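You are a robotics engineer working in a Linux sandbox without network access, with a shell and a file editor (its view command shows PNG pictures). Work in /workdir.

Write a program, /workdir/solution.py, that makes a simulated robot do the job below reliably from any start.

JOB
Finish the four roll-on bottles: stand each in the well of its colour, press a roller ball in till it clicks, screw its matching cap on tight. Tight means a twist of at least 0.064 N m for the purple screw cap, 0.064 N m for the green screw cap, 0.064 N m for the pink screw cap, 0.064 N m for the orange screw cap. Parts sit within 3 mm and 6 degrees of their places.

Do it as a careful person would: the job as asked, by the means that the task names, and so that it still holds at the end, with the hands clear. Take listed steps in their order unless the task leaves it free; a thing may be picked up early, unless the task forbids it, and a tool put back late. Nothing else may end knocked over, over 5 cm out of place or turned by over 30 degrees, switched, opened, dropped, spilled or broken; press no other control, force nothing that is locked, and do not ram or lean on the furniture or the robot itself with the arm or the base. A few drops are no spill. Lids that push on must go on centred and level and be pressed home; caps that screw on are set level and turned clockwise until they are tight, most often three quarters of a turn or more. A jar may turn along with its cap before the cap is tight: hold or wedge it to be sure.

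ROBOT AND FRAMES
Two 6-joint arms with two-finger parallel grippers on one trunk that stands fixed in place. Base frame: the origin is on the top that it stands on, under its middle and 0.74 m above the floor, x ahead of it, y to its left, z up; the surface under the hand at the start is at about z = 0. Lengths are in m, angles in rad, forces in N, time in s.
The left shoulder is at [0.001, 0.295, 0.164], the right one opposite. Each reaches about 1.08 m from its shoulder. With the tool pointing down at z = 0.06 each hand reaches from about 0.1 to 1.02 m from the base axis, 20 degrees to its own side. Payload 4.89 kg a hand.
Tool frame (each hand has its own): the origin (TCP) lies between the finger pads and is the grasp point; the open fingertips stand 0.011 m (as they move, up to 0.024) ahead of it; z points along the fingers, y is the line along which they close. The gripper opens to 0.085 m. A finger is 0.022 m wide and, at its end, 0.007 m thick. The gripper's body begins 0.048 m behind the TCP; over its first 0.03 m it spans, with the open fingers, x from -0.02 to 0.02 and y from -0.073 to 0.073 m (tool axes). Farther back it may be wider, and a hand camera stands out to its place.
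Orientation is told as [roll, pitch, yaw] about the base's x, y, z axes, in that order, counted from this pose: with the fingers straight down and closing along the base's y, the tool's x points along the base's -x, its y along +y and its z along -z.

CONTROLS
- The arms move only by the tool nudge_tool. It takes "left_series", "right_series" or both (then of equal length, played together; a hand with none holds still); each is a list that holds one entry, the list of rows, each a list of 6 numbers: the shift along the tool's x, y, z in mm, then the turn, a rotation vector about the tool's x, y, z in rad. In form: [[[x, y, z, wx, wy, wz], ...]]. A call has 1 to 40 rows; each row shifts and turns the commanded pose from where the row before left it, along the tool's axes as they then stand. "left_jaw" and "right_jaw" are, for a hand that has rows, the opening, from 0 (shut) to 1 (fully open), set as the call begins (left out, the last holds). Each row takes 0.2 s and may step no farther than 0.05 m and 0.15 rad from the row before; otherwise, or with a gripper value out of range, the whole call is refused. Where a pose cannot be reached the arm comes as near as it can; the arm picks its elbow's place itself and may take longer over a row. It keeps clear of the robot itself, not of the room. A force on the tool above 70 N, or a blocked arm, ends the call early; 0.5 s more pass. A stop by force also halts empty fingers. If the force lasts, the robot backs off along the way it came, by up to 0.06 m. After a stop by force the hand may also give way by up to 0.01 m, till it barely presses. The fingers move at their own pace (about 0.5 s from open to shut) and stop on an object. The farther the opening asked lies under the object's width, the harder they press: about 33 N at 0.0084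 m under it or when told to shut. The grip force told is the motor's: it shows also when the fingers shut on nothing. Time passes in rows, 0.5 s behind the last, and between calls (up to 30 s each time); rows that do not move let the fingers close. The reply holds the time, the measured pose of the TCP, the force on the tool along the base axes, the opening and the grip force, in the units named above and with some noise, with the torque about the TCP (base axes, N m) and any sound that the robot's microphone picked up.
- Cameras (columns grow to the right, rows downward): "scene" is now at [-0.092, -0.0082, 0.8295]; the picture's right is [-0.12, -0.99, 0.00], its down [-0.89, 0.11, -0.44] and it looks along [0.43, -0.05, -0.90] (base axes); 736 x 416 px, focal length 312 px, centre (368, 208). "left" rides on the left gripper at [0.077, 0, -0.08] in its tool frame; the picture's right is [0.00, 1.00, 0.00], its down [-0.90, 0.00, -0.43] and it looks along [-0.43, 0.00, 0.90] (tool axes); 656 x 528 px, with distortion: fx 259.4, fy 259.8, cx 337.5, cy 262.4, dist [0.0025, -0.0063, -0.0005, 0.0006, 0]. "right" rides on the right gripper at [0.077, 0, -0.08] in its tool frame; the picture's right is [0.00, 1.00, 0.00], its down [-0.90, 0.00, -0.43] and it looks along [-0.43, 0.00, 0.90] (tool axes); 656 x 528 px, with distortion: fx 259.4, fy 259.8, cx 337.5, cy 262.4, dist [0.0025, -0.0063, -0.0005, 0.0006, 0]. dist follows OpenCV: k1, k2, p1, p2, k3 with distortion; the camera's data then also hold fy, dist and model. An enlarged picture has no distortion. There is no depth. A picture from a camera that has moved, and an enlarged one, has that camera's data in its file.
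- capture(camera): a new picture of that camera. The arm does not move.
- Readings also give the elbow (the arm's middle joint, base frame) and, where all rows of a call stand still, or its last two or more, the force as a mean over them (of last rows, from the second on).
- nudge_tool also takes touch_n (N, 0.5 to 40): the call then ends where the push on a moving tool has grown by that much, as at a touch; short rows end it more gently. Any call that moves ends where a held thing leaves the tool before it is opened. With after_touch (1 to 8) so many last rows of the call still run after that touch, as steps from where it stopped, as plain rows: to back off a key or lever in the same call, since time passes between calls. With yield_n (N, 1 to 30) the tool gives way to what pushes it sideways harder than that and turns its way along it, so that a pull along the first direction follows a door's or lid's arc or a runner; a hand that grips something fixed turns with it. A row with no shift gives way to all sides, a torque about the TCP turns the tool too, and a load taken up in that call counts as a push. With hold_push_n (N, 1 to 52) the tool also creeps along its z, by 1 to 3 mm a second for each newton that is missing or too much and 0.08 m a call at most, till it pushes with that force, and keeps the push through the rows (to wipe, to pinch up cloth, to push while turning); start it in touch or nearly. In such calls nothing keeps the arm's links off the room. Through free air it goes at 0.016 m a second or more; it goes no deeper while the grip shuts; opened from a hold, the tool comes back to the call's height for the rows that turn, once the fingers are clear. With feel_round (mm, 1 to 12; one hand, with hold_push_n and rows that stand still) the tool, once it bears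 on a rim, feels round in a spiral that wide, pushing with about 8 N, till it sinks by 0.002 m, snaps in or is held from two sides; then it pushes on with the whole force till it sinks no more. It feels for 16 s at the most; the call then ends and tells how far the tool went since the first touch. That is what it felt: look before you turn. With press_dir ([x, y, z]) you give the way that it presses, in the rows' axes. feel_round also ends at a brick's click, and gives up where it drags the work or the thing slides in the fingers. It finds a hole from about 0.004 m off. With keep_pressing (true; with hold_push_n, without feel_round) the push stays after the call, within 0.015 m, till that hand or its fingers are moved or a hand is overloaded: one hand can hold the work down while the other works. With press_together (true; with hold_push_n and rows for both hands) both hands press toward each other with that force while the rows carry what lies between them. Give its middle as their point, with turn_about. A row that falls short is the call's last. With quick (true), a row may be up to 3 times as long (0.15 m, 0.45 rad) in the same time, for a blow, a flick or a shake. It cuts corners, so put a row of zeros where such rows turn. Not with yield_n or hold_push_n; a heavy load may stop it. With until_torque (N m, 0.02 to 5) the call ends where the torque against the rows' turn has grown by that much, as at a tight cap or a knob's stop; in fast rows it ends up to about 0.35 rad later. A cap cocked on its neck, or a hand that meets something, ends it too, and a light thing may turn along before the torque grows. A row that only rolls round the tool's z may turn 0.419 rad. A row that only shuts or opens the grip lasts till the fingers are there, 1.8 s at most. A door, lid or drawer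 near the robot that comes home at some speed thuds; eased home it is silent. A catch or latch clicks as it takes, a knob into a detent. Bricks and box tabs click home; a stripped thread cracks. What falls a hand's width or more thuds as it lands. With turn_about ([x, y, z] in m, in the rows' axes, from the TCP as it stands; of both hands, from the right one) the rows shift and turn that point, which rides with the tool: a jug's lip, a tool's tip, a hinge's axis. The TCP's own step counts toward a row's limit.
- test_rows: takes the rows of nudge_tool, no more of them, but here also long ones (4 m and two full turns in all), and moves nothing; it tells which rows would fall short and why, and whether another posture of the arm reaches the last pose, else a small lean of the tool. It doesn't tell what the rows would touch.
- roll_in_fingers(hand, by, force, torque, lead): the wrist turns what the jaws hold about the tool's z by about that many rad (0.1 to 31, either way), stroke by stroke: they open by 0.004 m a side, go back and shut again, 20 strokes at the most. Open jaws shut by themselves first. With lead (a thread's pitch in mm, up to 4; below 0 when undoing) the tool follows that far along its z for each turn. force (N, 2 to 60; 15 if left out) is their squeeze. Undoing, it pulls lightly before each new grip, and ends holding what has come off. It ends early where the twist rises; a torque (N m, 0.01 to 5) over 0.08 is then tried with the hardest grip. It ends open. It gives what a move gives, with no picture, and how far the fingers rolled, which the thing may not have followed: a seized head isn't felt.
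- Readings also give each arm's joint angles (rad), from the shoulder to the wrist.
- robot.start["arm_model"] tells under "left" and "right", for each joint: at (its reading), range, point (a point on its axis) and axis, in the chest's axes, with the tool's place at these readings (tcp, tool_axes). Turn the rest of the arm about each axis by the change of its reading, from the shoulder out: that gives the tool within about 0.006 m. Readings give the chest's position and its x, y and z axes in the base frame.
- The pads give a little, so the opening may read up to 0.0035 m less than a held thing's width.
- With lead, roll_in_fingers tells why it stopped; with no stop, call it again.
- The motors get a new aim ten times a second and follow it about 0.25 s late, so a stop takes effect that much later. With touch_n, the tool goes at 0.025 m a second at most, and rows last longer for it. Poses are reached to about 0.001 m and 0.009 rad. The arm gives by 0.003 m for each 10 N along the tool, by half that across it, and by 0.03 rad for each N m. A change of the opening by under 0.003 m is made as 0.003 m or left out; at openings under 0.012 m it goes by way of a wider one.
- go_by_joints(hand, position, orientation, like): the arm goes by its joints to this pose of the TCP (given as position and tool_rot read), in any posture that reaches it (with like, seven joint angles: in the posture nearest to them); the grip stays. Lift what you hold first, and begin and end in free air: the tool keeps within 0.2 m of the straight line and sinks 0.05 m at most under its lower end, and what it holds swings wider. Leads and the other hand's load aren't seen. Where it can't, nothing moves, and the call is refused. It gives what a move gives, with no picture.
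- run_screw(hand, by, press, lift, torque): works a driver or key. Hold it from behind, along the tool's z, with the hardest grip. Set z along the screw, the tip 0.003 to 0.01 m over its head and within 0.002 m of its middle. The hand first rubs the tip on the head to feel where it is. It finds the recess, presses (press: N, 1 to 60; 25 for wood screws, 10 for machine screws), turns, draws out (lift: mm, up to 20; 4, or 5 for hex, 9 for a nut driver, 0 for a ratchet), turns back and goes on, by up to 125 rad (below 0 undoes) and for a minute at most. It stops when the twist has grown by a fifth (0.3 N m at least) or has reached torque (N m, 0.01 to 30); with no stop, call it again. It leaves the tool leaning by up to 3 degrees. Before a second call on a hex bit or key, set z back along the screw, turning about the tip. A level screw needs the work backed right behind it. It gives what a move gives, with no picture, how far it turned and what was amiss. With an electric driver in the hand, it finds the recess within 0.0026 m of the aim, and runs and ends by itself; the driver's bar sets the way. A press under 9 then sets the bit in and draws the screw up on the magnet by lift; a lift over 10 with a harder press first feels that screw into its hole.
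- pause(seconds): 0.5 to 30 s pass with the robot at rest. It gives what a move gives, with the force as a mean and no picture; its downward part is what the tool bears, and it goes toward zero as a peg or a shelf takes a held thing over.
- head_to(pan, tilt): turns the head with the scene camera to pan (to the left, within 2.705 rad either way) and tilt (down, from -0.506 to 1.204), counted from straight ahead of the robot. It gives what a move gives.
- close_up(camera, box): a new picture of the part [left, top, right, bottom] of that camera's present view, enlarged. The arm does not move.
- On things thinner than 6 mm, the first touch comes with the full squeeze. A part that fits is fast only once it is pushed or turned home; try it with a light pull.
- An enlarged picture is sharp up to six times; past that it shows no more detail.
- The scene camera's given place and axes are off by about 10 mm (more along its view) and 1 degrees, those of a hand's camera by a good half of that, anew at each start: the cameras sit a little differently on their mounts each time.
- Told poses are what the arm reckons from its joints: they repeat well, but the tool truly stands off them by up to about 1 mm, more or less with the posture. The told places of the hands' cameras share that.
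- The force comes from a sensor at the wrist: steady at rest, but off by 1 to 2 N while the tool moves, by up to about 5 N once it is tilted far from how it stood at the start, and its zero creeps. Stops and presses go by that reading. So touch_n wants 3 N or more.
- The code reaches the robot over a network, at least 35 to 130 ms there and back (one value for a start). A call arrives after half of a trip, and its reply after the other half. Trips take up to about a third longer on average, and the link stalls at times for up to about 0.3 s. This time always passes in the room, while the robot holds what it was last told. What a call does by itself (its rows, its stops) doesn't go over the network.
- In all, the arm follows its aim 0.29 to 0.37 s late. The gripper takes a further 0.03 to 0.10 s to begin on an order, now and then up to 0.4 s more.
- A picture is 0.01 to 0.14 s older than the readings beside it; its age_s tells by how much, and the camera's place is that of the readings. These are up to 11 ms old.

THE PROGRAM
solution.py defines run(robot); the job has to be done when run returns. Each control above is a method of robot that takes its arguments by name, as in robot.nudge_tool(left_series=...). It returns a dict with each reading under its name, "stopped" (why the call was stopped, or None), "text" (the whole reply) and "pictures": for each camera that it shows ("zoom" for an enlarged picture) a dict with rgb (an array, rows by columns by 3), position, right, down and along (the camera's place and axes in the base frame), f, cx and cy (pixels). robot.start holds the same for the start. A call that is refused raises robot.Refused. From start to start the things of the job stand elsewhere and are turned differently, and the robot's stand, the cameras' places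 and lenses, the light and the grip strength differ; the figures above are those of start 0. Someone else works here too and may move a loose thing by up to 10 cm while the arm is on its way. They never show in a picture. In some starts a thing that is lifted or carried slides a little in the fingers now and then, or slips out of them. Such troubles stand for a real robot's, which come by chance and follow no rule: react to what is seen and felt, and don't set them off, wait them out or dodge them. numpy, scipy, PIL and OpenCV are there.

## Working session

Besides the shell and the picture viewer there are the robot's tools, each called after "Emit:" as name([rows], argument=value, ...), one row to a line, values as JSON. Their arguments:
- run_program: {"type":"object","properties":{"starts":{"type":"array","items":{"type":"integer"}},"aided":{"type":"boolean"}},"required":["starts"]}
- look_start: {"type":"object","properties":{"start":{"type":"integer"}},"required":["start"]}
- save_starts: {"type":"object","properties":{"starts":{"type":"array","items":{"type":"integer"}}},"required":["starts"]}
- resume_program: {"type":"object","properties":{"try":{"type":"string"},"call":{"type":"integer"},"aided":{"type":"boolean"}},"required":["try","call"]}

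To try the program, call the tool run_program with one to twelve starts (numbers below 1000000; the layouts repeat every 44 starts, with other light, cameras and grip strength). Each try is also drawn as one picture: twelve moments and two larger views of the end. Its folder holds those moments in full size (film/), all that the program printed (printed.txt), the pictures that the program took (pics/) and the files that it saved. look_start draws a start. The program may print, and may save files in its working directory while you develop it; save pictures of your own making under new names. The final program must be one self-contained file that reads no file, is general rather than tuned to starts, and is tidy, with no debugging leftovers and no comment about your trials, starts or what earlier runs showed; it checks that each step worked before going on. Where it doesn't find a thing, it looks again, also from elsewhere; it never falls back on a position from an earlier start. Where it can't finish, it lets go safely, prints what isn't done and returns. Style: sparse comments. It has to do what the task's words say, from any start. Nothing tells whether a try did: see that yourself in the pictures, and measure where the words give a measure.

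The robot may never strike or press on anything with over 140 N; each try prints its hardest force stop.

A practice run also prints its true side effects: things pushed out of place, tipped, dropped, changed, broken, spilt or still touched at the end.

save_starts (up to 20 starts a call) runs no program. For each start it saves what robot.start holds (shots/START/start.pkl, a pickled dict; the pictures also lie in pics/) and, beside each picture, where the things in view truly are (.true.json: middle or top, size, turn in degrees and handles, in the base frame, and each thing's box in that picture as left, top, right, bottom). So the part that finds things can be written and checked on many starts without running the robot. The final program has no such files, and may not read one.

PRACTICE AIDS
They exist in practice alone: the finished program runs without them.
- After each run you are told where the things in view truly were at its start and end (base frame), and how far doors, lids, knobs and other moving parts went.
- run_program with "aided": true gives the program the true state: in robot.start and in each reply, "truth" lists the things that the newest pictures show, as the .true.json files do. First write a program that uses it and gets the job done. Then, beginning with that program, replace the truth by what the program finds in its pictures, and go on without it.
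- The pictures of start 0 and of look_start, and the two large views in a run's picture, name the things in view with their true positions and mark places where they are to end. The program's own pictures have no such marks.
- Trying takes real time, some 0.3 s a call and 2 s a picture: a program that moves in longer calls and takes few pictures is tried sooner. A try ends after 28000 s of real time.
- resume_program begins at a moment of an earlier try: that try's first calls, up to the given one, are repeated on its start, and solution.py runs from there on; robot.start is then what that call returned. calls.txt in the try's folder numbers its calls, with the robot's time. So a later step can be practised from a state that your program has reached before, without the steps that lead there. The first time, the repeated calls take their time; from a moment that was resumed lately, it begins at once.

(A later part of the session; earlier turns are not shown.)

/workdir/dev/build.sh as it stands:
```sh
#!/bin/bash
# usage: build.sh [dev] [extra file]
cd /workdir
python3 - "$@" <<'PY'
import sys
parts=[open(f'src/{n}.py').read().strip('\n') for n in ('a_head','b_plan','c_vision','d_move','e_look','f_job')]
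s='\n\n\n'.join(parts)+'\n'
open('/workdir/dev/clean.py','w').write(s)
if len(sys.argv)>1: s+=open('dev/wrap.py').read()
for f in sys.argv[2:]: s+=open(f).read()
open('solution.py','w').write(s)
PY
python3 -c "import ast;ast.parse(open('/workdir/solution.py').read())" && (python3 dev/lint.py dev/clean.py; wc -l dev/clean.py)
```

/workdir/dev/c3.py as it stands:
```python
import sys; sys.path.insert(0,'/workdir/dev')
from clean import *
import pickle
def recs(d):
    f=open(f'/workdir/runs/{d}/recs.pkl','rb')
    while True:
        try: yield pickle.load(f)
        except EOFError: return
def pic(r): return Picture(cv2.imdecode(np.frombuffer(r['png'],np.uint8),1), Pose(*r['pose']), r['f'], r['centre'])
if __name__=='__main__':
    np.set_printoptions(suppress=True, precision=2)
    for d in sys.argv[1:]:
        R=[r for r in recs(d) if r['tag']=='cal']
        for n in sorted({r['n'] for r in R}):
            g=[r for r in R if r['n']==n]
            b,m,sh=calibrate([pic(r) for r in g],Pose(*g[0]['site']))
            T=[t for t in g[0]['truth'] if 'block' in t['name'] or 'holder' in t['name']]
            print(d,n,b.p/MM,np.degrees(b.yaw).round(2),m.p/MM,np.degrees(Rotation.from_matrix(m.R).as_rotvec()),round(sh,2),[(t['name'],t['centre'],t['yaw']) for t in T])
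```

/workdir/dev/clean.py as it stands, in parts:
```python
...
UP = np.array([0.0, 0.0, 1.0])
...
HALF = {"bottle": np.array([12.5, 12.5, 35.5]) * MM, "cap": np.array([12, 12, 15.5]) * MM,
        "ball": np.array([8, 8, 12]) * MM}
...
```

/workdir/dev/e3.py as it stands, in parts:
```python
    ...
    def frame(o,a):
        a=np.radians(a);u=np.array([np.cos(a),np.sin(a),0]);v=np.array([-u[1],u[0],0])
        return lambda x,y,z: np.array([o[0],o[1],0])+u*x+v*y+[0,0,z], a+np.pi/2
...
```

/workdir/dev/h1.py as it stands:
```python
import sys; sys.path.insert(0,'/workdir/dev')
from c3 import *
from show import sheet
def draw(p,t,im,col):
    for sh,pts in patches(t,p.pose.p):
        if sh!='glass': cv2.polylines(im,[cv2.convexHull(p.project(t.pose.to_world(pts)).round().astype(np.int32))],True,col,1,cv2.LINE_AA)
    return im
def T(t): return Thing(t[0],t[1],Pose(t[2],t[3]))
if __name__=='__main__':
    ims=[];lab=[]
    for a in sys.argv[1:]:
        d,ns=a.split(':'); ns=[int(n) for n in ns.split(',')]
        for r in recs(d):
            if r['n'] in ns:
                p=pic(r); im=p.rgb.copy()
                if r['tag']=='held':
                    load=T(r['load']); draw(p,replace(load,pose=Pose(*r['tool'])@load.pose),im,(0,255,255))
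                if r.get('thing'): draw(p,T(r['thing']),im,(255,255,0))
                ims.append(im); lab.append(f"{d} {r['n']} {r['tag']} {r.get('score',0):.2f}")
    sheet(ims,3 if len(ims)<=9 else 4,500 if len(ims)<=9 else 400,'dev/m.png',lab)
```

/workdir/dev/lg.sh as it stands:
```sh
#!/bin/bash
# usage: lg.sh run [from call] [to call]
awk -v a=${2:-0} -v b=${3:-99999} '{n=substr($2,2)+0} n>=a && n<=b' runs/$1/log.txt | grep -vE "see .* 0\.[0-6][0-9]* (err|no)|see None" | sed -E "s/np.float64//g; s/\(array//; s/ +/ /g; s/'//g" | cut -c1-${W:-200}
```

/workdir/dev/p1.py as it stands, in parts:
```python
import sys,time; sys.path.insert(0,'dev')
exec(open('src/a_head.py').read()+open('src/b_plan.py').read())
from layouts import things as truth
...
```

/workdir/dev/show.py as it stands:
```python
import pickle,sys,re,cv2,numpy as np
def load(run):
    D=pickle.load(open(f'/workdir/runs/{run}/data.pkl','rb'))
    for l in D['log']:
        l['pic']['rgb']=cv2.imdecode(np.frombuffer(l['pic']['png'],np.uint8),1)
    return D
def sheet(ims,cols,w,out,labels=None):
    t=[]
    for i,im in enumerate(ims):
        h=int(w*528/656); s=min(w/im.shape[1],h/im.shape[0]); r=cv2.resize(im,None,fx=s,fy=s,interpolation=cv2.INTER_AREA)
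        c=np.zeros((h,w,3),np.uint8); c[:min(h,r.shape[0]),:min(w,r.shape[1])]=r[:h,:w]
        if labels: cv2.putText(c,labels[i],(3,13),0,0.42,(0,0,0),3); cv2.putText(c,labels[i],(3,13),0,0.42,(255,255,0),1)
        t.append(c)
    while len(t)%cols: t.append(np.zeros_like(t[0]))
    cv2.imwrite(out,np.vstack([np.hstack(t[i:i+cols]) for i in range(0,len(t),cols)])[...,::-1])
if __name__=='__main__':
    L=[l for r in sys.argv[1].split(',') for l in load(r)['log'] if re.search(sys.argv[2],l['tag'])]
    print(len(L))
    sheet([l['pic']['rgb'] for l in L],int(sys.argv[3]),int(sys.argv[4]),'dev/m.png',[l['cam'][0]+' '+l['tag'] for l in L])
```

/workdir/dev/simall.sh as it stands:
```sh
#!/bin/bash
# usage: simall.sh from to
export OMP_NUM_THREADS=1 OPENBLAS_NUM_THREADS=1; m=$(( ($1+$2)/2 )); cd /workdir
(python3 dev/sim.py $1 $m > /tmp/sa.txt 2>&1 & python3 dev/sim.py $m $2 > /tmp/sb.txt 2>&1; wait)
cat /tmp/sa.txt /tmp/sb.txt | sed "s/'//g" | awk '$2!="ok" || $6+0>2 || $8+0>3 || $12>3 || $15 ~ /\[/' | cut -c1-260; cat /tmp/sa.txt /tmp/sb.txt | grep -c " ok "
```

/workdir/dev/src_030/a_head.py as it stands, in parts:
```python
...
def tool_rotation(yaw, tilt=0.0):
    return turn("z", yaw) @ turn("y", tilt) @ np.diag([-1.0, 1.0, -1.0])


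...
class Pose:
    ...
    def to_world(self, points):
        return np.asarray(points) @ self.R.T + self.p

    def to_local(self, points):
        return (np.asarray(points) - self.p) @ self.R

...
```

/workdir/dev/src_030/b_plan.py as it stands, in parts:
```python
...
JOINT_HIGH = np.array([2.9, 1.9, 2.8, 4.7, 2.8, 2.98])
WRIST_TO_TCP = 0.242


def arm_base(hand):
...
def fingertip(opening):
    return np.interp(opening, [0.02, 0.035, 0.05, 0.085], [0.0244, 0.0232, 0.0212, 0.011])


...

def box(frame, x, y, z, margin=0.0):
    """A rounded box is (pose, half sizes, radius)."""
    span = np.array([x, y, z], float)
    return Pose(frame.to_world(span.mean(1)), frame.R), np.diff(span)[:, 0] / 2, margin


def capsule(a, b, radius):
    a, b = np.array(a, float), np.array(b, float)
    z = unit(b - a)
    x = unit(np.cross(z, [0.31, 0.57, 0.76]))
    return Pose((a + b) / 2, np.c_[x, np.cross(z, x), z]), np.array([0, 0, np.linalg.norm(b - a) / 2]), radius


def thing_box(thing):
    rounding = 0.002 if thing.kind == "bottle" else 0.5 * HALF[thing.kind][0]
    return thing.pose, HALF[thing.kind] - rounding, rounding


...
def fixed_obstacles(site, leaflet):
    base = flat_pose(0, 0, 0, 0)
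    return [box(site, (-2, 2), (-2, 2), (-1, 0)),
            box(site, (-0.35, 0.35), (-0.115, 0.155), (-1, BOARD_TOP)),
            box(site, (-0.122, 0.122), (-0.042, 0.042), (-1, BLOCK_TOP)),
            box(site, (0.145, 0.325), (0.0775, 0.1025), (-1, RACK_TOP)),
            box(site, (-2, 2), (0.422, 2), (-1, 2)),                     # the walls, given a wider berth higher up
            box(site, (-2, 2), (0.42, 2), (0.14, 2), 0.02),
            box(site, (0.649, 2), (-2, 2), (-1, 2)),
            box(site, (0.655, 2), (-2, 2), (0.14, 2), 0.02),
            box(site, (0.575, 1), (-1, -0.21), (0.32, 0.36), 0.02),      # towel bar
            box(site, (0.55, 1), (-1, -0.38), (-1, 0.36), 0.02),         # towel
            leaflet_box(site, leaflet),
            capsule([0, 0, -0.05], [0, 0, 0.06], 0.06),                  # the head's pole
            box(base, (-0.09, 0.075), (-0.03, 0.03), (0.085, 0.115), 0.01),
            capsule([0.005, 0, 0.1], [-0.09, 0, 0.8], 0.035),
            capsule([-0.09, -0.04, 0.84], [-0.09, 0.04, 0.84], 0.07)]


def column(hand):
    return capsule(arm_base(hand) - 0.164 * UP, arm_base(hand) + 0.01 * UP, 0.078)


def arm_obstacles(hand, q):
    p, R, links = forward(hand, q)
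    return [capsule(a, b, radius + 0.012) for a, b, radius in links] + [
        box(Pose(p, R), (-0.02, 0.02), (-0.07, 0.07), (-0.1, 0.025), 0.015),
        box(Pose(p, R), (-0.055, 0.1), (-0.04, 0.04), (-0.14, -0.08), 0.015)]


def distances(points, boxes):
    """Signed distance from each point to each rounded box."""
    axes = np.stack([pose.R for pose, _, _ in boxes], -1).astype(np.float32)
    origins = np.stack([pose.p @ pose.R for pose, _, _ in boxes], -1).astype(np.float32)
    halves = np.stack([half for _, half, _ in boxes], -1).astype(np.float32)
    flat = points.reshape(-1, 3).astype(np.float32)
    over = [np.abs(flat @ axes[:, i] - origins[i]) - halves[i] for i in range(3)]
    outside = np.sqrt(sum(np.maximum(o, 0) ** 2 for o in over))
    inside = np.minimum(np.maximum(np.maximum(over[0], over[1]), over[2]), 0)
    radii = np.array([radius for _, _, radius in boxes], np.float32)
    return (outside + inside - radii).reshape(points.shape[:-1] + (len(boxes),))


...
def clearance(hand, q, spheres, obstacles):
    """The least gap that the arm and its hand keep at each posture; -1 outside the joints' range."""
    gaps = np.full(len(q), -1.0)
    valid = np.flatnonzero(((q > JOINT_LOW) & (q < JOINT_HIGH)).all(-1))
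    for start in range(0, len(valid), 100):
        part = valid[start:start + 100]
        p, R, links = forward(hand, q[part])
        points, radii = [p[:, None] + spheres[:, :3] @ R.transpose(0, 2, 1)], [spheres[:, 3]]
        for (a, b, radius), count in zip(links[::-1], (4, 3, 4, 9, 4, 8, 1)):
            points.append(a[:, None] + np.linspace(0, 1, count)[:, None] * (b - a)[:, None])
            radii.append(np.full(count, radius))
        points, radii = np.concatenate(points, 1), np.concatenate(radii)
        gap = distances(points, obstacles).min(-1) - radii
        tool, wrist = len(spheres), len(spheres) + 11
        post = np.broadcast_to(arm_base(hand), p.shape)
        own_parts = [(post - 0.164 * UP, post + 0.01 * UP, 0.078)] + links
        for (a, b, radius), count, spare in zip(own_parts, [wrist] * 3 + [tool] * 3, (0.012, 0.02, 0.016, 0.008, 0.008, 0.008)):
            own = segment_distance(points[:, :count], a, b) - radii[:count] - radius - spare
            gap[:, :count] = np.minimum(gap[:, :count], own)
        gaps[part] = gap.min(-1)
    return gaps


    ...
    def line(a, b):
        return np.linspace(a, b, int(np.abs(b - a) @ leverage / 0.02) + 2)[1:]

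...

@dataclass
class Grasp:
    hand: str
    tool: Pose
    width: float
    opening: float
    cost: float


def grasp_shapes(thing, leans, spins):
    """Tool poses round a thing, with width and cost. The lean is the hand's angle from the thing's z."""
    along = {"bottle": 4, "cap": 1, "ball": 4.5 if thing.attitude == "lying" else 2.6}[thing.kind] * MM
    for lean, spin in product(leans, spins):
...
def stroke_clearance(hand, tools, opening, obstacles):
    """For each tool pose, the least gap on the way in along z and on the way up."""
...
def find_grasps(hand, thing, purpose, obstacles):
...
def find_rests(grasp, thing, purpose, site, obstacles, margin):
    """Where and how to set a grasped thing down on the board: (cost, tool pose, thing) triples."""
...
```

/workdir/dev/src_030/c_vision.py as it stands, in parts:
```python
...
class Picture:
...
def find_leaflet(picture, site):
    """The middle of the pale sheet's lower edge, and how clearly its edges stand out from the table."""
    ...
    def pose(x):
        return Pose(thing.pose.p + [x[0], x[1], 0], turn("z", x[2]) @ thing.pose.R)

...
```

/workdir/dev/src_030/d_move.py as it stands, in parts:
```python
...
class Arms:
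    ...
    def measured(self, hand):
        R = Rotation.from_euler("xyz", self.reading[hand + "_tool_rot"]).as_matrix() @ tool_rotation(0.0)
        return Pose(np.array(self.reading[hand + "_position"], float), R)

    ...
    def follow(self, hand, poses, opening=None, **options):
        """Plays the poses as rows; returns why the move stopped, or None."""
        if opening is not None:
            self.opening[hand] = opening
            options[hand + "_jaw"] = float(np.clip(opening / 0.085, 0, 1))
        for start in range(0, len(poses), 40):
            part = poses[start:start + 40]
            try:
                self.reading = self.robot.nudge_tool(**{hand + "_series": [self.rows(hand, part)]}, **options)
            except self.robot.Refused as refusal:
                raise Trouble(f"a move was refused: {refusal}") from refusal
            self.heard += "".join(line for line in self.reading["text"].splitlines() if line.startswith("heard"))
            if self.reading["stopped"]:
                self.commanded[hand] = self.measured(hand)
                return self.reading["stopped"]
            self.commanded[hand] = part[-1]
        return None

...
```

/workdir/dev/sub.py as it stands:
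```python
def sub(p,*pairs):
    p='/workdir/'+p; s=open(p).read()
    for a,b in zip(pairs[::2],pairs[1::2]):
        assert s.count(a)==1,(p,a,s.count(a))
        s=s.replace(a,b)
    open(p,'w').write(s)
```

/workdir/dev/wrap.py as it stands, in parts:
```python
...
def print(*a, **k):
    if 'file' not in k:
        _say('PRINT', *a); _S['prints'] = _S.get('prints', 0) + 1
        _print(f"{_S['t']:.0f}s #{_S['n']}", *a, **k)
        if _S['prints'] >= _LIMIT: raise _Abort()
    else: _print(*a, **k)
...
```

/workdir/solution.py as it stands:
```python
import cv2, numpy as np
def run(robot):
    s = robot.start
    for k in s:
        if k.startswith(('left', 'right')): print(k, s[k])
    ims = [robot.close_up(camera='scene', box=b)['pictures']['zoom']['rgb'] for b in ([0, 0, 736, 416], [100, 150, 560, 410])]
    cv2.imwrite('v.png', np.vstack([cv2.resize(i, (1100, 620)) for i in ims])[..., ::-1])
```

View /workdir/runs/031_start39/v.png

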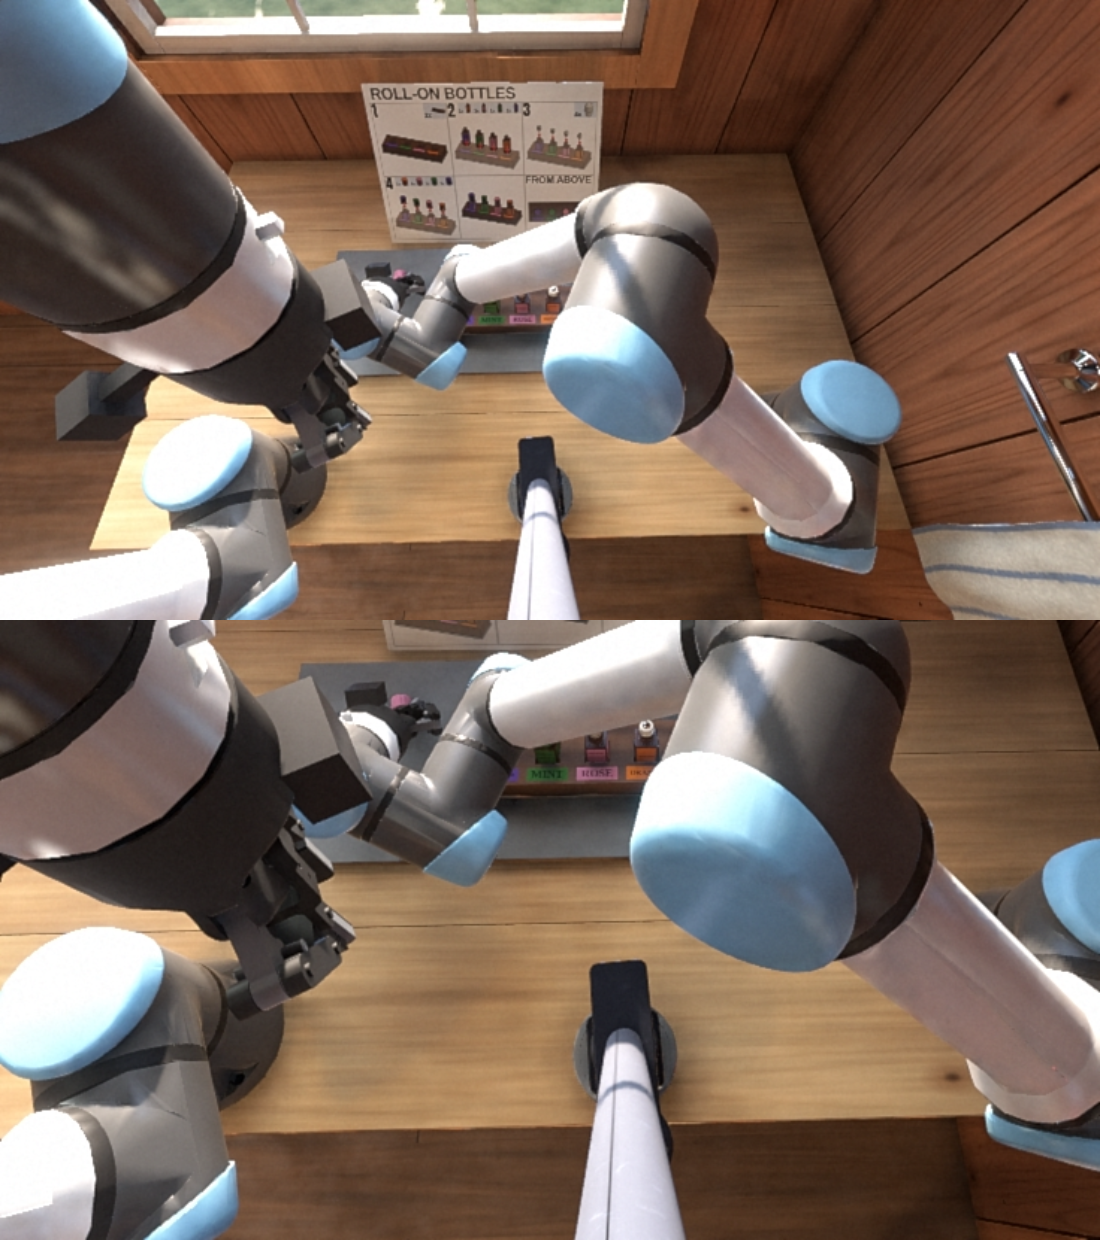

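```bash
cd /workdir && python3 - <<'E'
import sys; sys.path.insert(0,'dev')
from sub import sub
sub('src/b_plan.py','''def box(frame, x, y, z, margin=0.0):
    """A rounded box is (pose, half sizes, radius)."""
    span = np.array([x, y, z], float)
    return Pose(frame.to_world(span.mean(1)), frame.R), np.diff(span)[:, 0] / 2, margin
''','''@dataclass
class Box:
    pose: Pose
    half: np.ndarray
    rounding: float
    berth: float = BERTH


def box(frame, x, y, z, rounding=0.0, berth=BERTH):
    span = np.array([x, y, z], float)
    return Box(Pose(frame.to_world(span.mean(1)), frame.R), np.diff(span)[:, 0] / 2, rounding, berth)
''','''WRIST_TO_TCP = 0.242
''','''WRIST_TO_TCP = 0.242
BERTH = 0.03        # extra room for the joints' housings, which the robot keeps clear of itself but not of the room
''',
'''    return Pose((a + b) / 2, np.c_[x, np.cross(z, x), z]), np.array([0, 0, np.linalg.norm(b - a) / 2]), radius''',
'''    return Box(Pose((a + b) / 2, np.c_[x, np.cross(z, x), z]), np.linalg.norm(b - a) / 2 * UP, radius, berth=0)''',
'''    return thing.pose, HALF[thing.kind] - rounding, rounding''','''    return Box(thing.pose, HALF[thing.kind] - rounding, rounding)''',
'''            box(site, (-2, 2), (0.422, 2), (-1, 2)),                     # the walls, given a wider berth higher up
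            box(site, (-2, 2), (0.42, 2), (0.14, 2), 0.02),
            box(site, (0.649, 2), (-2, 2), (-1, 2)),
            box(site, (0.655, 2), (-2, 2), (0.14, 2), 0.02),
            box(site, (0.575, 1), (-1, -0.21), (0.32, 0.36), 0.02),      # towel bar
            box(site, (0.55, 1), (-1, -0.38), (-1, 0.36), 0.02),         # towel
''','''            box(site, (-2, 2), (0.422, 2), (-1, 2)),                            # the walls, with a margin higher up
            box(site, (-2, 2), (0.42, 2), (0.14, 2), 0.02),
            box(site, (0.649, 2), (-2, 2), (-1, 2)),
            box(site, (0.655, 2), (-2, 2), (0.14, 2), 0.02, berth=0),
            box(site, (0.575, 1), (-1, -0.21), (0.32, 0.36), 0.02, berth=0.01),  # towel bar
            box(site, (0.55, 1), (-1, -0.38), (-1, 0.36), 0.02, berth=0.01),     # towel
''','''0.06),                  # the head's pole''','''0.06),                         # the head's pole''',
'(0.085, 0.115), 0.01),','(0.085, 0.115), 0.01, berth=0),',
'(-0.1, 0.025), 0.015),','(-0.1, 0.025), 0.015, berth=0),','(-0.14, -0.08), 0.015)]','(-0.14, -0.08), 0.015, berth=0)]',
'''    axes = np.stack([pose.R for pose, _, _ in boxes], -1).astype(np.float32)
    origins = np.stack([pose.p @ pose.R for pose, _, _ in boxes], -1).astype(np.float32)
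    halves = np.stack([half for _, half, _ in boxes], -1).astype(np.float32)
''','''    axes = np.stack([each.pose.R for each in boxes], -1).astype(np.float32)
    origins = np.stack([each.pose.p @ each.pose.R for each in boxes], -1).astype(np.float32)
    halves = np.stack([each.half for each in boxes], -1).astype(np.float32)
''','radii = np.array([radius for _, _, radius in boxes], np.float32)','radii = np.array([each.rounding for each in boxes], np.float32)',
'''        gap = distances(points, obstacles).min(-1) - radii
        tool, wrist = len(spheres), len(spheres) + 11
''','''        tool, flange, wrist = len(spheres) + np.array([0, 4, 11])
        gap = distances(points, obstacles)
        gap[:, flange:] -= np.float32([each.berth for each in obstacles])
        gap = gap.min(-1) - radii
''')
E
sed -n '/^def fixed_obstacles/,/^def column/p' src/b_plan.py; dev/build.sh dev; dev/simall.sh 0 44
```

```text
def fixed_obstacles(site, leaflet):
    base = flat_pose(0, 0, 0, 0)
    return [box(site, (-2, 2), (-2, 2), (-1, 0)),
            box(site, (-0.35, 0.35), (-0.115, 0.155), (-1, BOARD_TOP)),
            box(site, (-0.122, 0.122), (-0.042, 0.042), (-1, BLOCK_TOP)),
            box(site, (0.145, 0.325), (0.0775, 0.1025), (-1, RACK_TOP)),
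            box(site, (-2, 2), (0.422, 2), (-1, 2)),                            # the walls, with a margin higher up
            box(site, (-2, 2), (0.42, 2), (0.14, 2), 0.02),
            box(site, (0.649, 2), (-2, 2), (-1, 2)),
            box(site, (0.655, 2), (-2, 2), (0.14, 2), 0.02, berth=0),
            box(site, (0.575, 1), (-1, -0.21), (0.32, 0.36), 0.02, berth=0.01),  # towel bar
            box(site, (0.55, 1), (-1, -0.38), (-1, 0.36), 0.02, berth=0.01),     # towel
            leaflet_box(site, leaflet),
            capsule([0, 0, -0.05], [0, 0, 0.06], 0.06),                         # the head's pole
            box(base, (-0.09, 0.075), (-0.03, 0.03), (0.085, 0.115), 0.01, berth=0),
            capsule([0.005, 0, 0.1], [-0.09, 0, 0.8], 0.035),
            capsule([-0.09, -0.04, 0.84], [-0.09, 0.04, 0.84], 0.07)]


def column(hand):
longest line 133
1761 dev/clean.py
44
```

```bash
cd /workdir && python3 - <<'E'
import sys; sys.path.insert(0,'dev')
from sub import sub
sub('src/b_plan.py','''(-1, 2)),                            # the walls''','''(-1, 2)),                             # the walls''','''0.06),                         # the head's''','''0.06),                          # the head's''')
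sub('src/d_move.py','''            self.heard += "".join(line for line in self.reading["text"].splitlines() if line.startswith("heard"))
            if self.reading["stopped"]:
                self.commanded[hand] = self.measured(hand)
                return self.reading["stopped"]
''','''            lines = self.reading["text"].splitlines()
            self.heard += "".join(line for line in lines if line.startswith("heard"))
            stopped = self.reading["stopped"] or next((line for line in lines if "leant on" in line), None)
            if stopped:
                self.commanded[hand] = self.measured(hand)
                return stopped
''')
E
dev/build.sh dev; cat dev/drop2.py; timeout 570 dev/simall.sh 44 150
```

```text
longest line 133
1763 dev/clean.py

_LIMIT = 40
_R = np.random.default_rng(); _N = [0]
def _pb(s, hand):
    load = s.load[hand]
    taken = [t.pose.p for t in s.things.values() if t.kind == 'ball']
    free = [p for p in s.site.to_world(SOCKETS) if all(np.linalg.norm(p - q) > 0.02 for q in taken)]
    p = free[_R.integers(len(free))] + np.r_[_R.normal(0, 0.002, 2), 0]
    h = _R.uniform(0.02, 0.07)
    for yaw in sorted(np.arange(12) * np.pi / 6, key=lambda y: apart(Pose(p, tool_rotation(y)), s.commanded[hand])[1]):
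        R = tool_rotation(yaw); tool = Pose(p + h * UP - R @ load.pose.p, R)
        if clearance(hand, joints_at(hand, [tool]), hand_spheres(0.03), s.obstacles(hand))[0] > 0.004:
            try: s.go(hand, tool); break
            except NoWay: pass
    s.set_jaws(hand, s.grip_width + 0.008); s.set_jaws(hand, 0.0)
    s.look(hand)
    _say('DROP', round(h / MM), [(s.site.to_local(t['centre']) / MM, t['tilt']) for t in _S['truth'] if 'ball' in t['name'] and all(np.linalg.norm(q - t['centre']) > 0.004 for q in taken)])
    _N[0] += 1
    if _N[0] > 13: raise _Abort()
    raise Trouble('test drop')
Job.press_ball = _pb
Job.is_due = lambda s, key: key[0] == 'ball'
_pr = print
def print(*a, **k):
    if 'file' in k or 'test drop' not in str(a[0]): _pr(*a, **k)
82 ok  {put: 10, noway: 0, short: 0, rows: 1375} maxput 4 stroke 5.3  11s
106
```

```bash
cd /workdir && dev/build.sh dev dev/drop2.py
```

```text
longest line 133
1763 dev/clean.py
```

Emit:
run_program(starts=[3,9,26,37], aided=true)

```text
start 3: the program ran to its end; ended at 799 s after 672 calls; force stops 0; side effects: none; picture: runs/032_start3/film.png
truly, at the start (base frame, m): lavender oil bottle middle [0.306, 0.125, 0.048], turned -20.0 degrees; mint oil bottle middle [0.203, 0.068, 0.048], turned 92.0 degrees; rose oil bottle middle [0.486, 0.193, 0.048], turned 39.0 degrees; orange oil bottle middle [0.442, -0.055, 0.048], turned 43.0 degrees; roller ball middle [0.364, -0.278, 0.031], turned -97.0 degrees; purple screw cap middle [0.384, -0.443, 0.024], turned -162.0 degrees; roller ball middle [0.358, -0.322, 0.031], turned -97.0 degrees; green screw cap middle [0.43, 0.008, 0.024], turned 171.0 degrees; roller ball middle [0.353, -0.367, 0.031], turned -97.0 degrees; pink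 screw cap middle [0.239, -0.324, 0.024], turned -119.0 degrees; roller ball middle [0.347, -0.412, 0.031], turned -97.0 degrees; orange screw cap middle [0.3, -0.502, 0.012], turned 130.0 degrees; roll-on bottle leaflet middle [0.58, -0.163, 0.133], turned -98.0 degrees; capping block middle [0.295, -0.1, 0.03], turned -97.0 degrees; grey work board middle [0.315, -0.103, 0.014], turned -97.0 degrees
truly, at the end (base frame, m): lavender oil bottle middle [0.306, 0.125, 0.048], turned -20.0 degrees; mint oil bottle middle [0.203, 0.068, 0.048], turned 92.0 degrees; rose oil bottle middle [0.486, 0.193, 0.048], turned 39.0 degrees; orange oil bottle middle [0.442, -0.055, 0.048], turned 43.0 degrees; roller ball middle [0.442, -0.335, 0.008], turned -179.0 degrees; purple screw cap middle [0.384, -0.443, 0.024], turned -140.0 degrees; roller ball middle [0.295, -0.234, 0.02], turned 137.0 degrees; green screw cap middle [0.43, 0.008, 0.024], turned -1.0 degrees; roller ball middle [0.295, -0.257, 0.02], turned -106.0 degrees; pink screw cap middle [0.239, -0.324, 0.024], turned -154.0 degrees; roller ball middle [0.318, -0.272, 0.02], turned 33.0 degrees; orange screw cap middle [0.3, -0.502, 0.012], turned 130.0 degrees; grey work board middle [0.315, -0.103, 0.014], turned -97.0 degrees; capping block middle [0.295, -0.1, 0.03], turned -97.0 degrees; roll-on bottle leaflet middle [0.58, -0.163, 0.133], turned -98.0 degrees
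72s #83 roller ball: it is no longer where it was
82s #94 roller ball: it is no longer where it was
89s #107 roller ball: it is no longer where it was
103s #121 roller ball: it is no longer where it was
405s #372 roller ball: it is no longer where it was
419s #391 roller ball: it is no longer where it was
419s #391 roller ball: neither hand can get at it
534s #480 roller ball: it is no longer where it was
aborted
t 798.9 calls 672 real 1659

start 9: the program ran to its end; ended at 691 s after 598 calls; force stops 0; side effects: none; picture: runs/032_start9/film.png
truly, at the start (base frame, m): lavender oil bottle middle [0.421, 0.15, 0.048], turned 27.0 degrees; mint oil bottle middle [0.44, 0.014, 0.048], turned 49.0 degrees; rose oil bottle middle [0.46, 0.326, 0.048], turned -75.0 degrees; orange oil bottle middle [0.472, 0.23, 0.048], turned 31.0 degrees; roller ball middle [0.414, -0.154, 0.031], turned -94.0 degrees; purple screw cap middle [0.423, -0.117, 0.024], turned 172.0 degrees; roller ball middle [0.41, -0.199, 0.031], turned -94.0 degrees; green screw cap middle [0.469, -0.392, 0.012], turned 111.0 degrees; roller ball middle [0.407, -0.244, 0.031], turned -94.0 degrees; pink screw cap middle [0.235, -0.083, 0.024], turned 123.0 degrees; roller ball middle [0.403, -0.289, 0.031], turned -94.0 degrees; orange screw cap middle [0.227, -0.319, 0.024], turned -56.0 degrees; roll-on bottle leaflet middle [0.624, 0.091, 0.133], turned -98.0 degrees; capping block middle [0.337, 0.02, 0.03], turned -94.0 degrees; grey work board middle [0.357, 0.018, 0.014], turned -94.0 degrees
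truly, at the end (base frame, m): lavender oil bottle middle [0.421, 0.15, 0.048], turned 27.0 degrees; mint oil bottle middle [0.44, 0.014, 0.048], turned 49.0 degrees; rose oil bottle middle [0.46, 0.326, 0.048], turned -75.0 degrees; orange oil bottle middle [0.472, 0.23, 0.048], turned 31.0 degrees; roller ball middle [0.41, -0.201, 0.034], turned 102.0 degrees; purple screw cap middle [0.423, -0.12, 0.024], turned -96.0 degrees; roller ball middle [0.413, -0.153, 0.034], turned 38.0 degrees; green screw cap middle [0.469, -0.392, 0.012], turned 111.0 degrees; roller ball middle [0.317, -0.113, 0.02], turned 72.0 degrees; pink screw cap middle [0.233, -0.085, 0.024], turned -157.0 degrees; roller ball middle [0.403, -0.289, 0.031], turned -94.0 degrees; orange screw cap middle [0.304, -0.218, 0.028], turned -57.0 degrees; grey work board middle [0.357, 0.018, 0.014], turned -94.0 degrees; capping block middle [0.337, 0.02, 0.03], turned -94.0 degrees; roll-on bottle leaflet middle [0.624, 0.091, 0.133], turned -98.0 degrees
139s #131 roller ball: it is no longer where it was
262s #243 roller ball: it is no longer where it was
310s #297 roller ball: it is no longer where it was
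382s #357 roller ball: it is no longer where it was
652s #554 roller ball: it is no longer where it was
663s #574 roller ball: it is no longer where it was
aborted
t 691.3 calls 598 real 1408

start 26: the program ran to its end; ended at 984 s after 699 calls; force stops 0; side effects: none; picture: runs/032_start26/film.png
truly, at the start (base frame, m): lavender oil bottle middle [0.339, 0.384, 0.048], turned -130.0 degrees; mint oil bottle middle [0.212, 0.114, 0.048], turned -40.0 degrees; rose oil bottle middle [0.376, 0.186, 0.048], turned 85.0 degrees; orange oil bottle middle [0.268, 0.198, 0.048], turned 84.0 degrees; roller ball middle [0.421, -0.121, 0.031], turned -80.0 degrees; purple screw cap middle [0.237, -0.055, 0.024], turned -154.0 degrees; roller ball middle [0.429, -0.165, 0.031], turned -80.0 degrees; green screw cap middle [0.375, 0.026, 0.024], turned -150.0 degrees; roller ball middle [0.437, -0.209, 0.031], turned -80.0 degrees; pink screw cap middle [0.399, 0.14, 0.024], turned -50.0 degrees; roller ball middle [0.444, -0.254, 0.031], turned -80.0 degrees; orange screw cap middle [0.506, -0.259, 0.024], turned -124.0 degrees; roll-on bottle leaflet middle [0.594, 0.088, 0.133], turned -81.0 degrees; capping block middle [0.303, 0.029, 0.03], turned -80.0 degrees; grey work board middle [0.323, 0.032, 0.014], turned -80.0 degrees
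truly, at the end (base frame, m): lavender oil bottle middle [0.339, 0.384, 0.048], turned -130.0 degrees; mint oil bottle middle [0.212, 0.114, 0.048], turned -40.0 degrees; rose oil bottle middle [0.376, 0.186, 0.048], turned 85.0 degrees; orange oil bottle middle [0.268, 0.198, 0.048], turned 84.0 degrees; roller ball middle [0.512, -0.203, 0.008], turned 65.0 degrees; purple screw cap middle [0.236, -0.052, 0.024], turned 120.0 degrees; roller ball middle [0.454, -0.162, 0.022], turned 111.0 degrees; green screw cap middle [0.374, 0.028, 0.024], turned 123.0 degrees; roller ball middle [0.334, -0.185, 0.02], turned -70.0 degrees; pink screw cap middle [0.397, 0.138, 0.024], turned -119.0 degrees; roller ball middle [0.445, -0.254, 0.031], turned -80.0 degrees; orange screw cap middle [0.33, -0.211, 0.028], turned 59.0 degrees; grey work board middle [0.323, 0.032, 0.014], turned -80.0 degrees; capping block middle [0.303, 0.029, 0.03], turned -80.0 degrees; roll-on bottle leaflet middle [0.594, 0.088, 0.133], turned -81.0 degrees
380s #279 roller ball: neither hand can get at it
425s #318 roller ball: it is no longer where it was
477s #347 roller ball: it is no longer where it was
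885s #636 roller ball: it is no longer where it was
900s #650 roller ball: it is no longer where it was
aborted
t 983.9 calls 699 real 2016

start 37: the program ran to its end; ended at 996 s after 642 calls; force stops 0; side effects: none; picture: runs/032_start37/film.png
truly, at the start (base frame, m): lavender oil bottle middle [0.31, -0.056, 0.048], turned -106.0 degrees; mint oil bottle middle [0.162, 0.127, 0.048], turned -77.0 degrees; rose oil bottle middle [0.335, 0.257, 0.048], turned 81.0 degrees; orange oil bottle middle [0.118, 0.002, 0.048], turned 163.0 degrees; roller ball middle [0.27, -0.121, 0.031], turned -103.0 degrees; purple screw cap middle [0.331, -0.104, 0.024], turned 175.0 degrees; roller ball middle [0.259, -0.164, 0.031], turned -103.0 degrees; green screw cap middle [0.331, -0.292, 0.012], turned 5.0 degrees; roller ball middle [0.249, -0.208, 0.031], turned -103.0 degrees; pink screw cap middle [0.05, -0.193, 0.024], turned -63.0 degrees; roller ball middle [0.238, -0.252, 0.031], turned -103.0 degrees; orange screw cap middle [0.145, -0.169, 0.024], turned 130.0 degrees; roll-on bottle leaflet middle [0.504, 0.004, 0.133], turned -103.0 degrees; capping block middle [0.221, 0.063, 0.03], turned -103.0 degrees; grey work board middle [0.24, 0.059, 0.014], turned -103.0 degrees
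truly, at the end (base frame, m): lavender oil bottle middle [0.31, -0.056, 0.048], turned -106.0 degrees; mint oil bottle middle [0.162, 0.127, 0.048], turned -77.0 degrees; rose oil bottle middle [0.335, 0.257, 0.048], turned 81.0 degrees; orange oil bottle middle [0.118, 0.002, 0.048], turned 163.0 degrees; roller ball middle [0.349, -0.108, 0.008], turned -26.0 degrees; purple screw cap middle [0.328, -0.103, 0.024], turned 158.0 degrees; roller ball middle [0.227, 0.278, 0.024], turned 162.0 degrees; green screw cap middle [0.331, -0.292, 0.012], turned 5.0 degrees; roller ball middle [0.27, 0.329, 0.024], turned -114.0 degrees; pink screw cap middle [0.052, -0.195, 0.024], turned -66.0 degrees; capping block middle [0.221, 0.063, 0.03], turned -103.0 degrees; grey work board middle [0.24, 0.059, 0.014], turned -103.0 degrees; roll-on bottle leaflet middle [0.504, 0.004, 0.133], turned -103.0 degrees
315s #221 roller ball: neither hand can get at it
523s #332 roller ball: the fingers did not close round it
524s #341 roller ball: it is no longer where it was
aborted
t 996.1 calls 642 real 1861
```

```bash
cd /workdir && for r in 3 9 26 37; do echo "== $r"; grep -E "DROP|PRINT|put_down" runs/032_start$r/log.txt | sed -E "s/array//g; s/ +/ /g; s/PRINT roller ball: //; s/put_down (l|r)[a-z]+ /\1-/; s/^ *[0-9.]+ //; s/\.[0-9]?//g; s/it is no longer where it was/GONE/" | awk '/DROP/{printf "\n%s",$0; next}{printf " | %s",$0}' | cut -c1-230; echo; done
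```

```text
== 3

#67 DROP 29 [(([172, 89, 35 ]), 36)] | #83 GONE | #94 GONE | #107 GONE | #121 GONE
#147 DROP 21 [(([210, 168, 8 ]), 95)] | #163 r-shift | #181 r-tip
#201 DROP 53 [(([168, 115, 22 ]), 140)]
#216 DROP 64 [(([168, 115, 22 ]), 140), (([188, 90, 36 ]), 95)] | #235 r-tip
#257 DROP 59 [(([168, 115, 22 ]), 140), (([227, 120, 20 ]), 95)] | #272 r-shift | #291 l-tip
#311 DROP 60 [(([168, 115, 22 ]), 140), (([212, 91, 35 ]), 20)]
#337 DROP 55 [(([168, 115, 22 ]), 140), (([133, 15, 20 ]), 93)] | #372 GONE | #391 GONE | #391 neither hand can get at it
#405 DROP 61 [(([168, 115, 22 ]), 140), (([133, 15, 20 ]), 94), (([241, 86, 36 ]), 95)] | #422 r-tip
#444 DROP 68 [(([168, 115, 22 ]), 140), (([133, 15, 20 ]), 94), (([260, 87, 33 ]), 91)] | #463 r-shift | #480 GONE | #495 l-tip
#515 DROP 37 [(([215, 174, 8 ]), 95), (([133, 15, 20 ]), 95), (([254, 138, 20 ]), 95)] | #536 r-shift | #551 r-tip
#570 DROP 48 [(([216 , 173, 8 ]), 95), (([133, 15, 20 ]), 95), (([258, 93 , 35 ]), 38)]
#597 DROP 68 [(([216 , 173, 8 ]), 95), (([133, 15, 20 ]), 95), (([218, 81 , 36 ]), 95)] | #613 r-shift | #631 l-tip
#653 DROP 35 [(([216 , 173, 8 ]), 95), (([133, 15, 20 ]), 95), (([161, 16, 20 ]), 95)]
#672 DROP 23 [(([216 , 173, 8 ]), 95), (([133, 15, 20 ]), 95), (([156, 18 , 20 ]), 95), (([168, 42, 20 ]), 95)]

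== 9
 | #58 r-tip
#77 DROP 21 [(([205, 250, 8]), 95)] | #94 r-tip
#117 DROP 57 [(([171, 89, 35 ]), 27)] | #131 GONE
#154 DROP 21 [(([171, 88, 35 ]), 29)]
#178 DROP 34 [(([236, 24, 20 ]), 95)] | #194 r-shift | #209 r-tip
#228 DROP 43 [(([171, 90, 35 ]), 30)] | #243 GONE
#257 DROP 53 [(([171, 90, 35 ]), 30), (([218, 266, 8 ]), 95)]
#281 DROP 34 [(([242, 5, 20 ]), 95), (([252, 293, 8 ]), 95)] | #297 GONE | #319 l-tip
#338 DROP 60 [(([242, 5, 20 ]), 95), (([166, 88, 34 ]), 85)] | #357 GONE | #385 r-shift | #403 l-tip
#422 DROP 22 [(([163, 90, 54 ]), 3), (([166, 88, 34 ]), 85)] | #422 l-shift
#441 DROP 67 [(([184, 42 , 20 ]), 95), (([166, 88, 34 ]), 85)]
#456 DROP 67 [(([184, 42 , 20 ]), 95), (([166, 88, 34 ]), 85), (([259, 85, 35 ]), 27)]
#483 DROP 36 [(([184, 42 , 20 ]), 95), (([166, 88, 34 ]), 85), (([133, -9, 20 ]), 95)] | #499 r-shift | #517 l-tip
#536 DROP 27 [(([260, 91, 35 ]), 29), (([166, 88, 34 ]), 85), (([133, -9, 20 ]), 95)] | #554 GONE | #574 GONE
#598 DROP 64 [(([214, 89, 34 ]), 85), (([166, 88, 34 ]), 85), (([133, -9, 20 ]), 95)]

== 26
 | #59 r-tip
#78 DROP 60 [(([166, 65, 22 ]), 132)] | #97 l-tip | #115 l-shift | #132 r-tip
#151 DROP 64 [(([234, 32 , 20 ]), 95)] | #166 r-shift | #181 r-tip
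#200 DROP 34 [(([163, 89, 35 ]), 80)] | #215 r-tip
#235 DROP 50 [(([170, 28, 24 ]), 0)]
#255 DROP 67 [(([263, 165 , 8 ]), 95)] | #279 neither hand can get at it
#293 DROP 47 [(([187 , 88, 36 ]), 95)] | #318 GONE | #347 GONE | #364 r-shift | #379 r-tip
#398 DROP 35 [(([165, 92 , 34 ]), 80)] | #413 r-shift | #428 r-tip
#447 DROP 50 [(([216, 94, 40 ]), 0)]
#470 DROP 60 [(([246, 26 , 20 ]), 95)] | #486 r-shift | #501 r-tip
#520 DROP 23 [(([152, 90, 36 ]), 95)]
#535 DROP 47 [(([152, 90, 36 ]), 95), (([213, 90, 34 ]), 85)] | #550 r-shift | #565 r-tip
#584 DROP 45 [(([152, 90, 36 ]), 95), (([260, 88, 35 ]), 113)] | #599 r-tip
#619 DROP 54 [(([214, 114, 22 ]), 126), (([260, 88, 35 ]), 113)] | #636 GONE | #650 GONE | #665 r-shift | #680 r-tip
#699 DROP 65 [(([214, 114, 22 ]), 126), (([215, -7, 20 ]), 95)]

== 37

#65 DROP 29 [(([155 , 12, 20 ]), 95)] | #84 r-shift | #103 l-tip
#122 DROP 32 [(([172, 89 , 35 ]), 32)]
#153 DROP 49 [(([169, 89, 34 ]), 86)] | #172 r-shift | #189 l-tip
#209 DROP 46 [(([137, 163, 8 ]), 95)] | #221 neither hand can get at it
#237 DROP 56 [(([214, 65, 22 ]), 131)] | #273 l-shift | #288 l-tip
#308 DROP 65 [(([215, 36, 20 ]), 95)] | #332 the fingers did not close round it | #341 GONE | #360 l-shift | #380 l-shift | #396 l-tip
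#417 DROP 24 [(([183, 88, 36 ]), 95)] | #434 r-shift | #449 r-tip
#467 DROP 65 [(([-209, -44, 24 ]), 0)]
#489 DROP 62 [(([-208, -44, 24 ]), 0)]
#507 DROP 48 [(([-208, -44, 24 ]), 0), (([258, 90 , 31 ]), 0)]
#533 DROP 50 [(([-208, -44, 24 ]), 0), (([194, 84, 36 ]), 95)] | #561 r-shift | #576 r-tip
#593 DROP 46 [(([-208, -44, 24 ]), 0), (([-269, -14, 24 ]), 0)]
#620 DROP 37 [(([-209, -44, 24 ]), 0), (([-269, -14, 24 ]), 0)]
#642 DROP 27 [(([-209, -44, 24 ]), 0), (([-269, -14, 24 ]), 0)]
```

```bash
cd /workdir && cat > /tmp/w3.py <<'E'
import sys; sys.path.insert(0,'/workdir/dev')
from h1 import *
np.set_printoptions(suppress=True,precision=3)
for d,n in (('032_start26',279),('032_start37',221),('032_start3',391)):
    R=list(recs(d)); r=[r for r in R if r['tag']=='see' and r['n']<=n and r['score']>0.7 and r['thing'][0]=='ball'][-1]
    l=[r for r in R if r['tag']=='leaflet'][-1]; site=Pose(*r['site']); leaflet=find_leaflet(pic(l),Pose(*l['site']))[0]
    thing=T(r['thing']); print(d,r['n'],site.to_local(thing.pose.p),site.R.T@thing.pose.R[:,2],site.to_local(leaflet.p))
    axis=thing.pose.R[:,2]
    for hand in SIDE:
        obs=fixed_obstacles(site,leaflet)+[column(OTHER[hand])]
        G=find_grasps(hand,thing,'shift',obs); print(hand,len(G),[len(find_rests(g,thing,'shift',site,obs,0.0015)) for g in G[:6]])
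        res=[]
        for skew in np.arange(16)*np.pi/8:
            width = 2 * (0.012 * abs(np.sin(skew)) + 0.008 * abs(np.cos(skew)))
            P=list(product(range(-40,41,10),(0,5,-5,8,-8),(5,2,0,-2)))
            tools=[]
            for tilt,shift,depth in P:
                R=tool_rotation(np.arctan2(axis[1],axis[0])+skew,np.radians(tilt))
                tools.append(Pose(thing.pose.p+shift*MM*R[:,0]+(depth*MM-fingertip(width))*R[:,2],R))
            g,q=stroke_clearance(hand,tools,width+0.007,obs)
            res+=[(round(a*1000,1),round(np.degrees(skew)),*p) for a,p in zip(g,P)]
        for dep in (2,0): print('  ',[tuple(map(float,r)) for r in sorted(res)[::-1] if r[-1]==dep][:4])
E
OMP_NUM_THREADS=1 python3 /tmp/w3.py; W=110 dev/lg.sh 032_start3 67 135; python3 dev/h1.py 032_start3:$(grep -E "see .*roller" runs/032_start3/log.txt | awk '{n=substr($2,2)+0} n>67 && n<135 {printf "%s,",n}' | cut -d, -f1-16 | sed 's/,$//')
```

```text
032_start26 279 [0.263 0.165 0.008] [-0.562 -0.827 -0.   ] [-0.009  0.199  0.   ]
left 0 []
   [(3.5, 202.0, 0.0, -8.0, 2.0), (3.5, 22.0, 0.0, 8.0, 2.0), (3.4, 225.0, 0.0, -8.0, 2.0), (3.4, 45.0, 0.0, 8.0, 2.0)]
   [(3.5, 202.0, 0.0, -8.0, 0.0), (3.5, 22.0, 0.0, 8.0, 0.0), (3.4, 225.0, 0.0, -8.0, 0.0), (3.4, 45.0, 0.0, 8.0, 0.0)]
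right 0 []
   [(3.8, 202.0, 10.0, -8.0, 2.0), (3.8, 22.0, -10.0, 8.0, 2.0), (3.7, 225.0, 10.0, -8.0, 2.0), (3.5, 202.0, 0.0, -8.0, 2.0)]
   [(4.2, 202.0, 10.0, -8.0, 0.0), (4.2, 22.0, -10.0, 8.0, 0.0), (4.1, 225.0, 10.0, -8.0, 0.0), (3.5, 202.0, 0.0, -8.0, 0.0)]
032_start37 221 [0.136 0.165 0.008] [ 0.978 -0.209  0.   ] [-0.006  0.192  0.   ]
left 0 []
   [(2.8, 112.0, 0.0, -8.0, 2.0), (2.6, 90.0, 0.0, -8.0, 2.0), (2.4, 292.0, 10.0, 8.0, 2.0), (2.4, 112.0, -10.0, -8.0, 2.0)]
   [(2.8, 112.0, 0.0, -8.0, 0.0), (2.6, 90.0, 0.0, -8.0, 0.0), (2.1, 292.0, 10.0, 8.0, 0.0), (2.1, 112.0, -10.0, -8.0, 0.0)]
right 0 []
   [(2.8, 112.0, 0.0, -8.0, 2.0), (2.6, 90.0, 0.0, -8.0, 2.0), (2.4, 292.0, 10.0, 8.0, 2.0), (2.4, 112.0, -10.0, -8.0, 2.0)]
   [(2.8, 112.0, 0.0, -8.0, 0.0), (2.6, 90.0, 0.0, -8.0, 0.0), (2.1, 292.0, 10.0, 8.0, 0.0), (2.1, 112.0, -10.0, -8.0, 0.0)]
032_start3 391 [0.167 0.111 0.024] [0. 0. 1.] [0.026 0.193 0.   ]
left 0 []
   [(4.5, 0.0, 20.0, -8.0, 2.0), (4.3, 180.0, -10.0, 8.0, 2.0), (4.3, 0.0, 10.0, -8.0, 2.0), (4.0, 180.0, 0.0, 8.0, 2.0)]
   [(5.2, 0.0, 20.0, -8.0, 0.0), (4.6, 180.0, -10.0, 8.0, 0.0), (4.6, 0.0, 10.0, -8.0, 0.0), (4.0, 180.0, 0.0, 8.0, 0.0)]
right 0 []
   [(4.5, 0.0, 20.0, -8.0, 2.0), (4.3, 0.0, 10.0, -8.0, 2.0), (4.0, 0.0, 0.0, -8.0, 2.0), (3.7, 0.0, -10.0, -8.0, 2.0)]
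   [(5.2, 0.0, 20.0, -8.0, 0.0), (4.6, 0.0, 10.0, -8.0, 0.0), (4.0, 0.0, 0.0, -8.0, 0.0), (3.3, 0.0, -10.0, -8.0, 0.0)]
 64.9 #67 DROP 29 [([172.8, 89.6, 35. ]), 36)]
 64.9 #67 empty_hands
 66.2 #68 search [(ball, 0)]
 69.0 #70 view right True [165. 87.4 0. ]
 69.0 #73 see (roller ball, askew) 0.74 err [ 1.1 5.2 -4. ] tilt 36
 69.0 #73 plan roller ball upright seat right cost 0.8 down -1.0 cpu 0.0
 72.4 #83 PRINT roller ball: it is no longer where it was
 72.4 #83 empty_hands
 72.4 #83 search [(ball, 0)]
 78.8 #85 view right True [167.5 90. 0. ]
 78.8 #88 see (roller ball, askew) 0.75 err [ 1.1 5.2 -4. ] tilt 36
 78.8 #88 plan roller ball upright seat right cost 1.1 down -1.0 cpu 0.0
 82.1 #94 PRINT roller ball: it is no longer where it was
 82.1 #94 empty_hands
 82.1 #94 search [(ball, 0)]
 85.7 #96 view right True [167.5 90. 0. ]
 85.7 #99 see (roller ball, askew) 0.77 err [ 1.1 5.2 -4. ] tilt 36
 85.7 #99 plan roller ball upright seat right cost 1.1 down -1.0 cpu 0.0
 89.2 #107 PRINT roller ball: it is no longer where it was
 89.2 #107 empty_hands
 89.2 #107 search [(ball, 0)]
 93.9 #109 view right True [167.5 90. 0. ]
 93.9 #113 see (roller ball, askew) 0.74 err [ 1.1 5.2 -4. ] tilt 36
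 93.9 #113 plan roller ball upright seat left cost 1.4 down -1.0 cpu 0.0
 102.7 #121 PRINT roller ball: it is no longer where it was
 102.7 #121 empty_hands
 102.7 #121 search [(ball, 0)]
 112.2 #125 view right True [167.5 90. 0. ]
 112.2 #130 see (roller ball, askew) 0.73 err [ 1.1 5.2 -4. ] tilt 36
 112.2 #130 plan roller ball upright seat right cost 1.4 down -1.0 cpu 0.0
 116.8 #134 see (roller ball, askew) 0.75 err [ 1.1 5.2 -4. ] tilt 36
 116.8 #134 plan roller ball upright seat right cost -0.4 down -1.0 cpu 0.0
```

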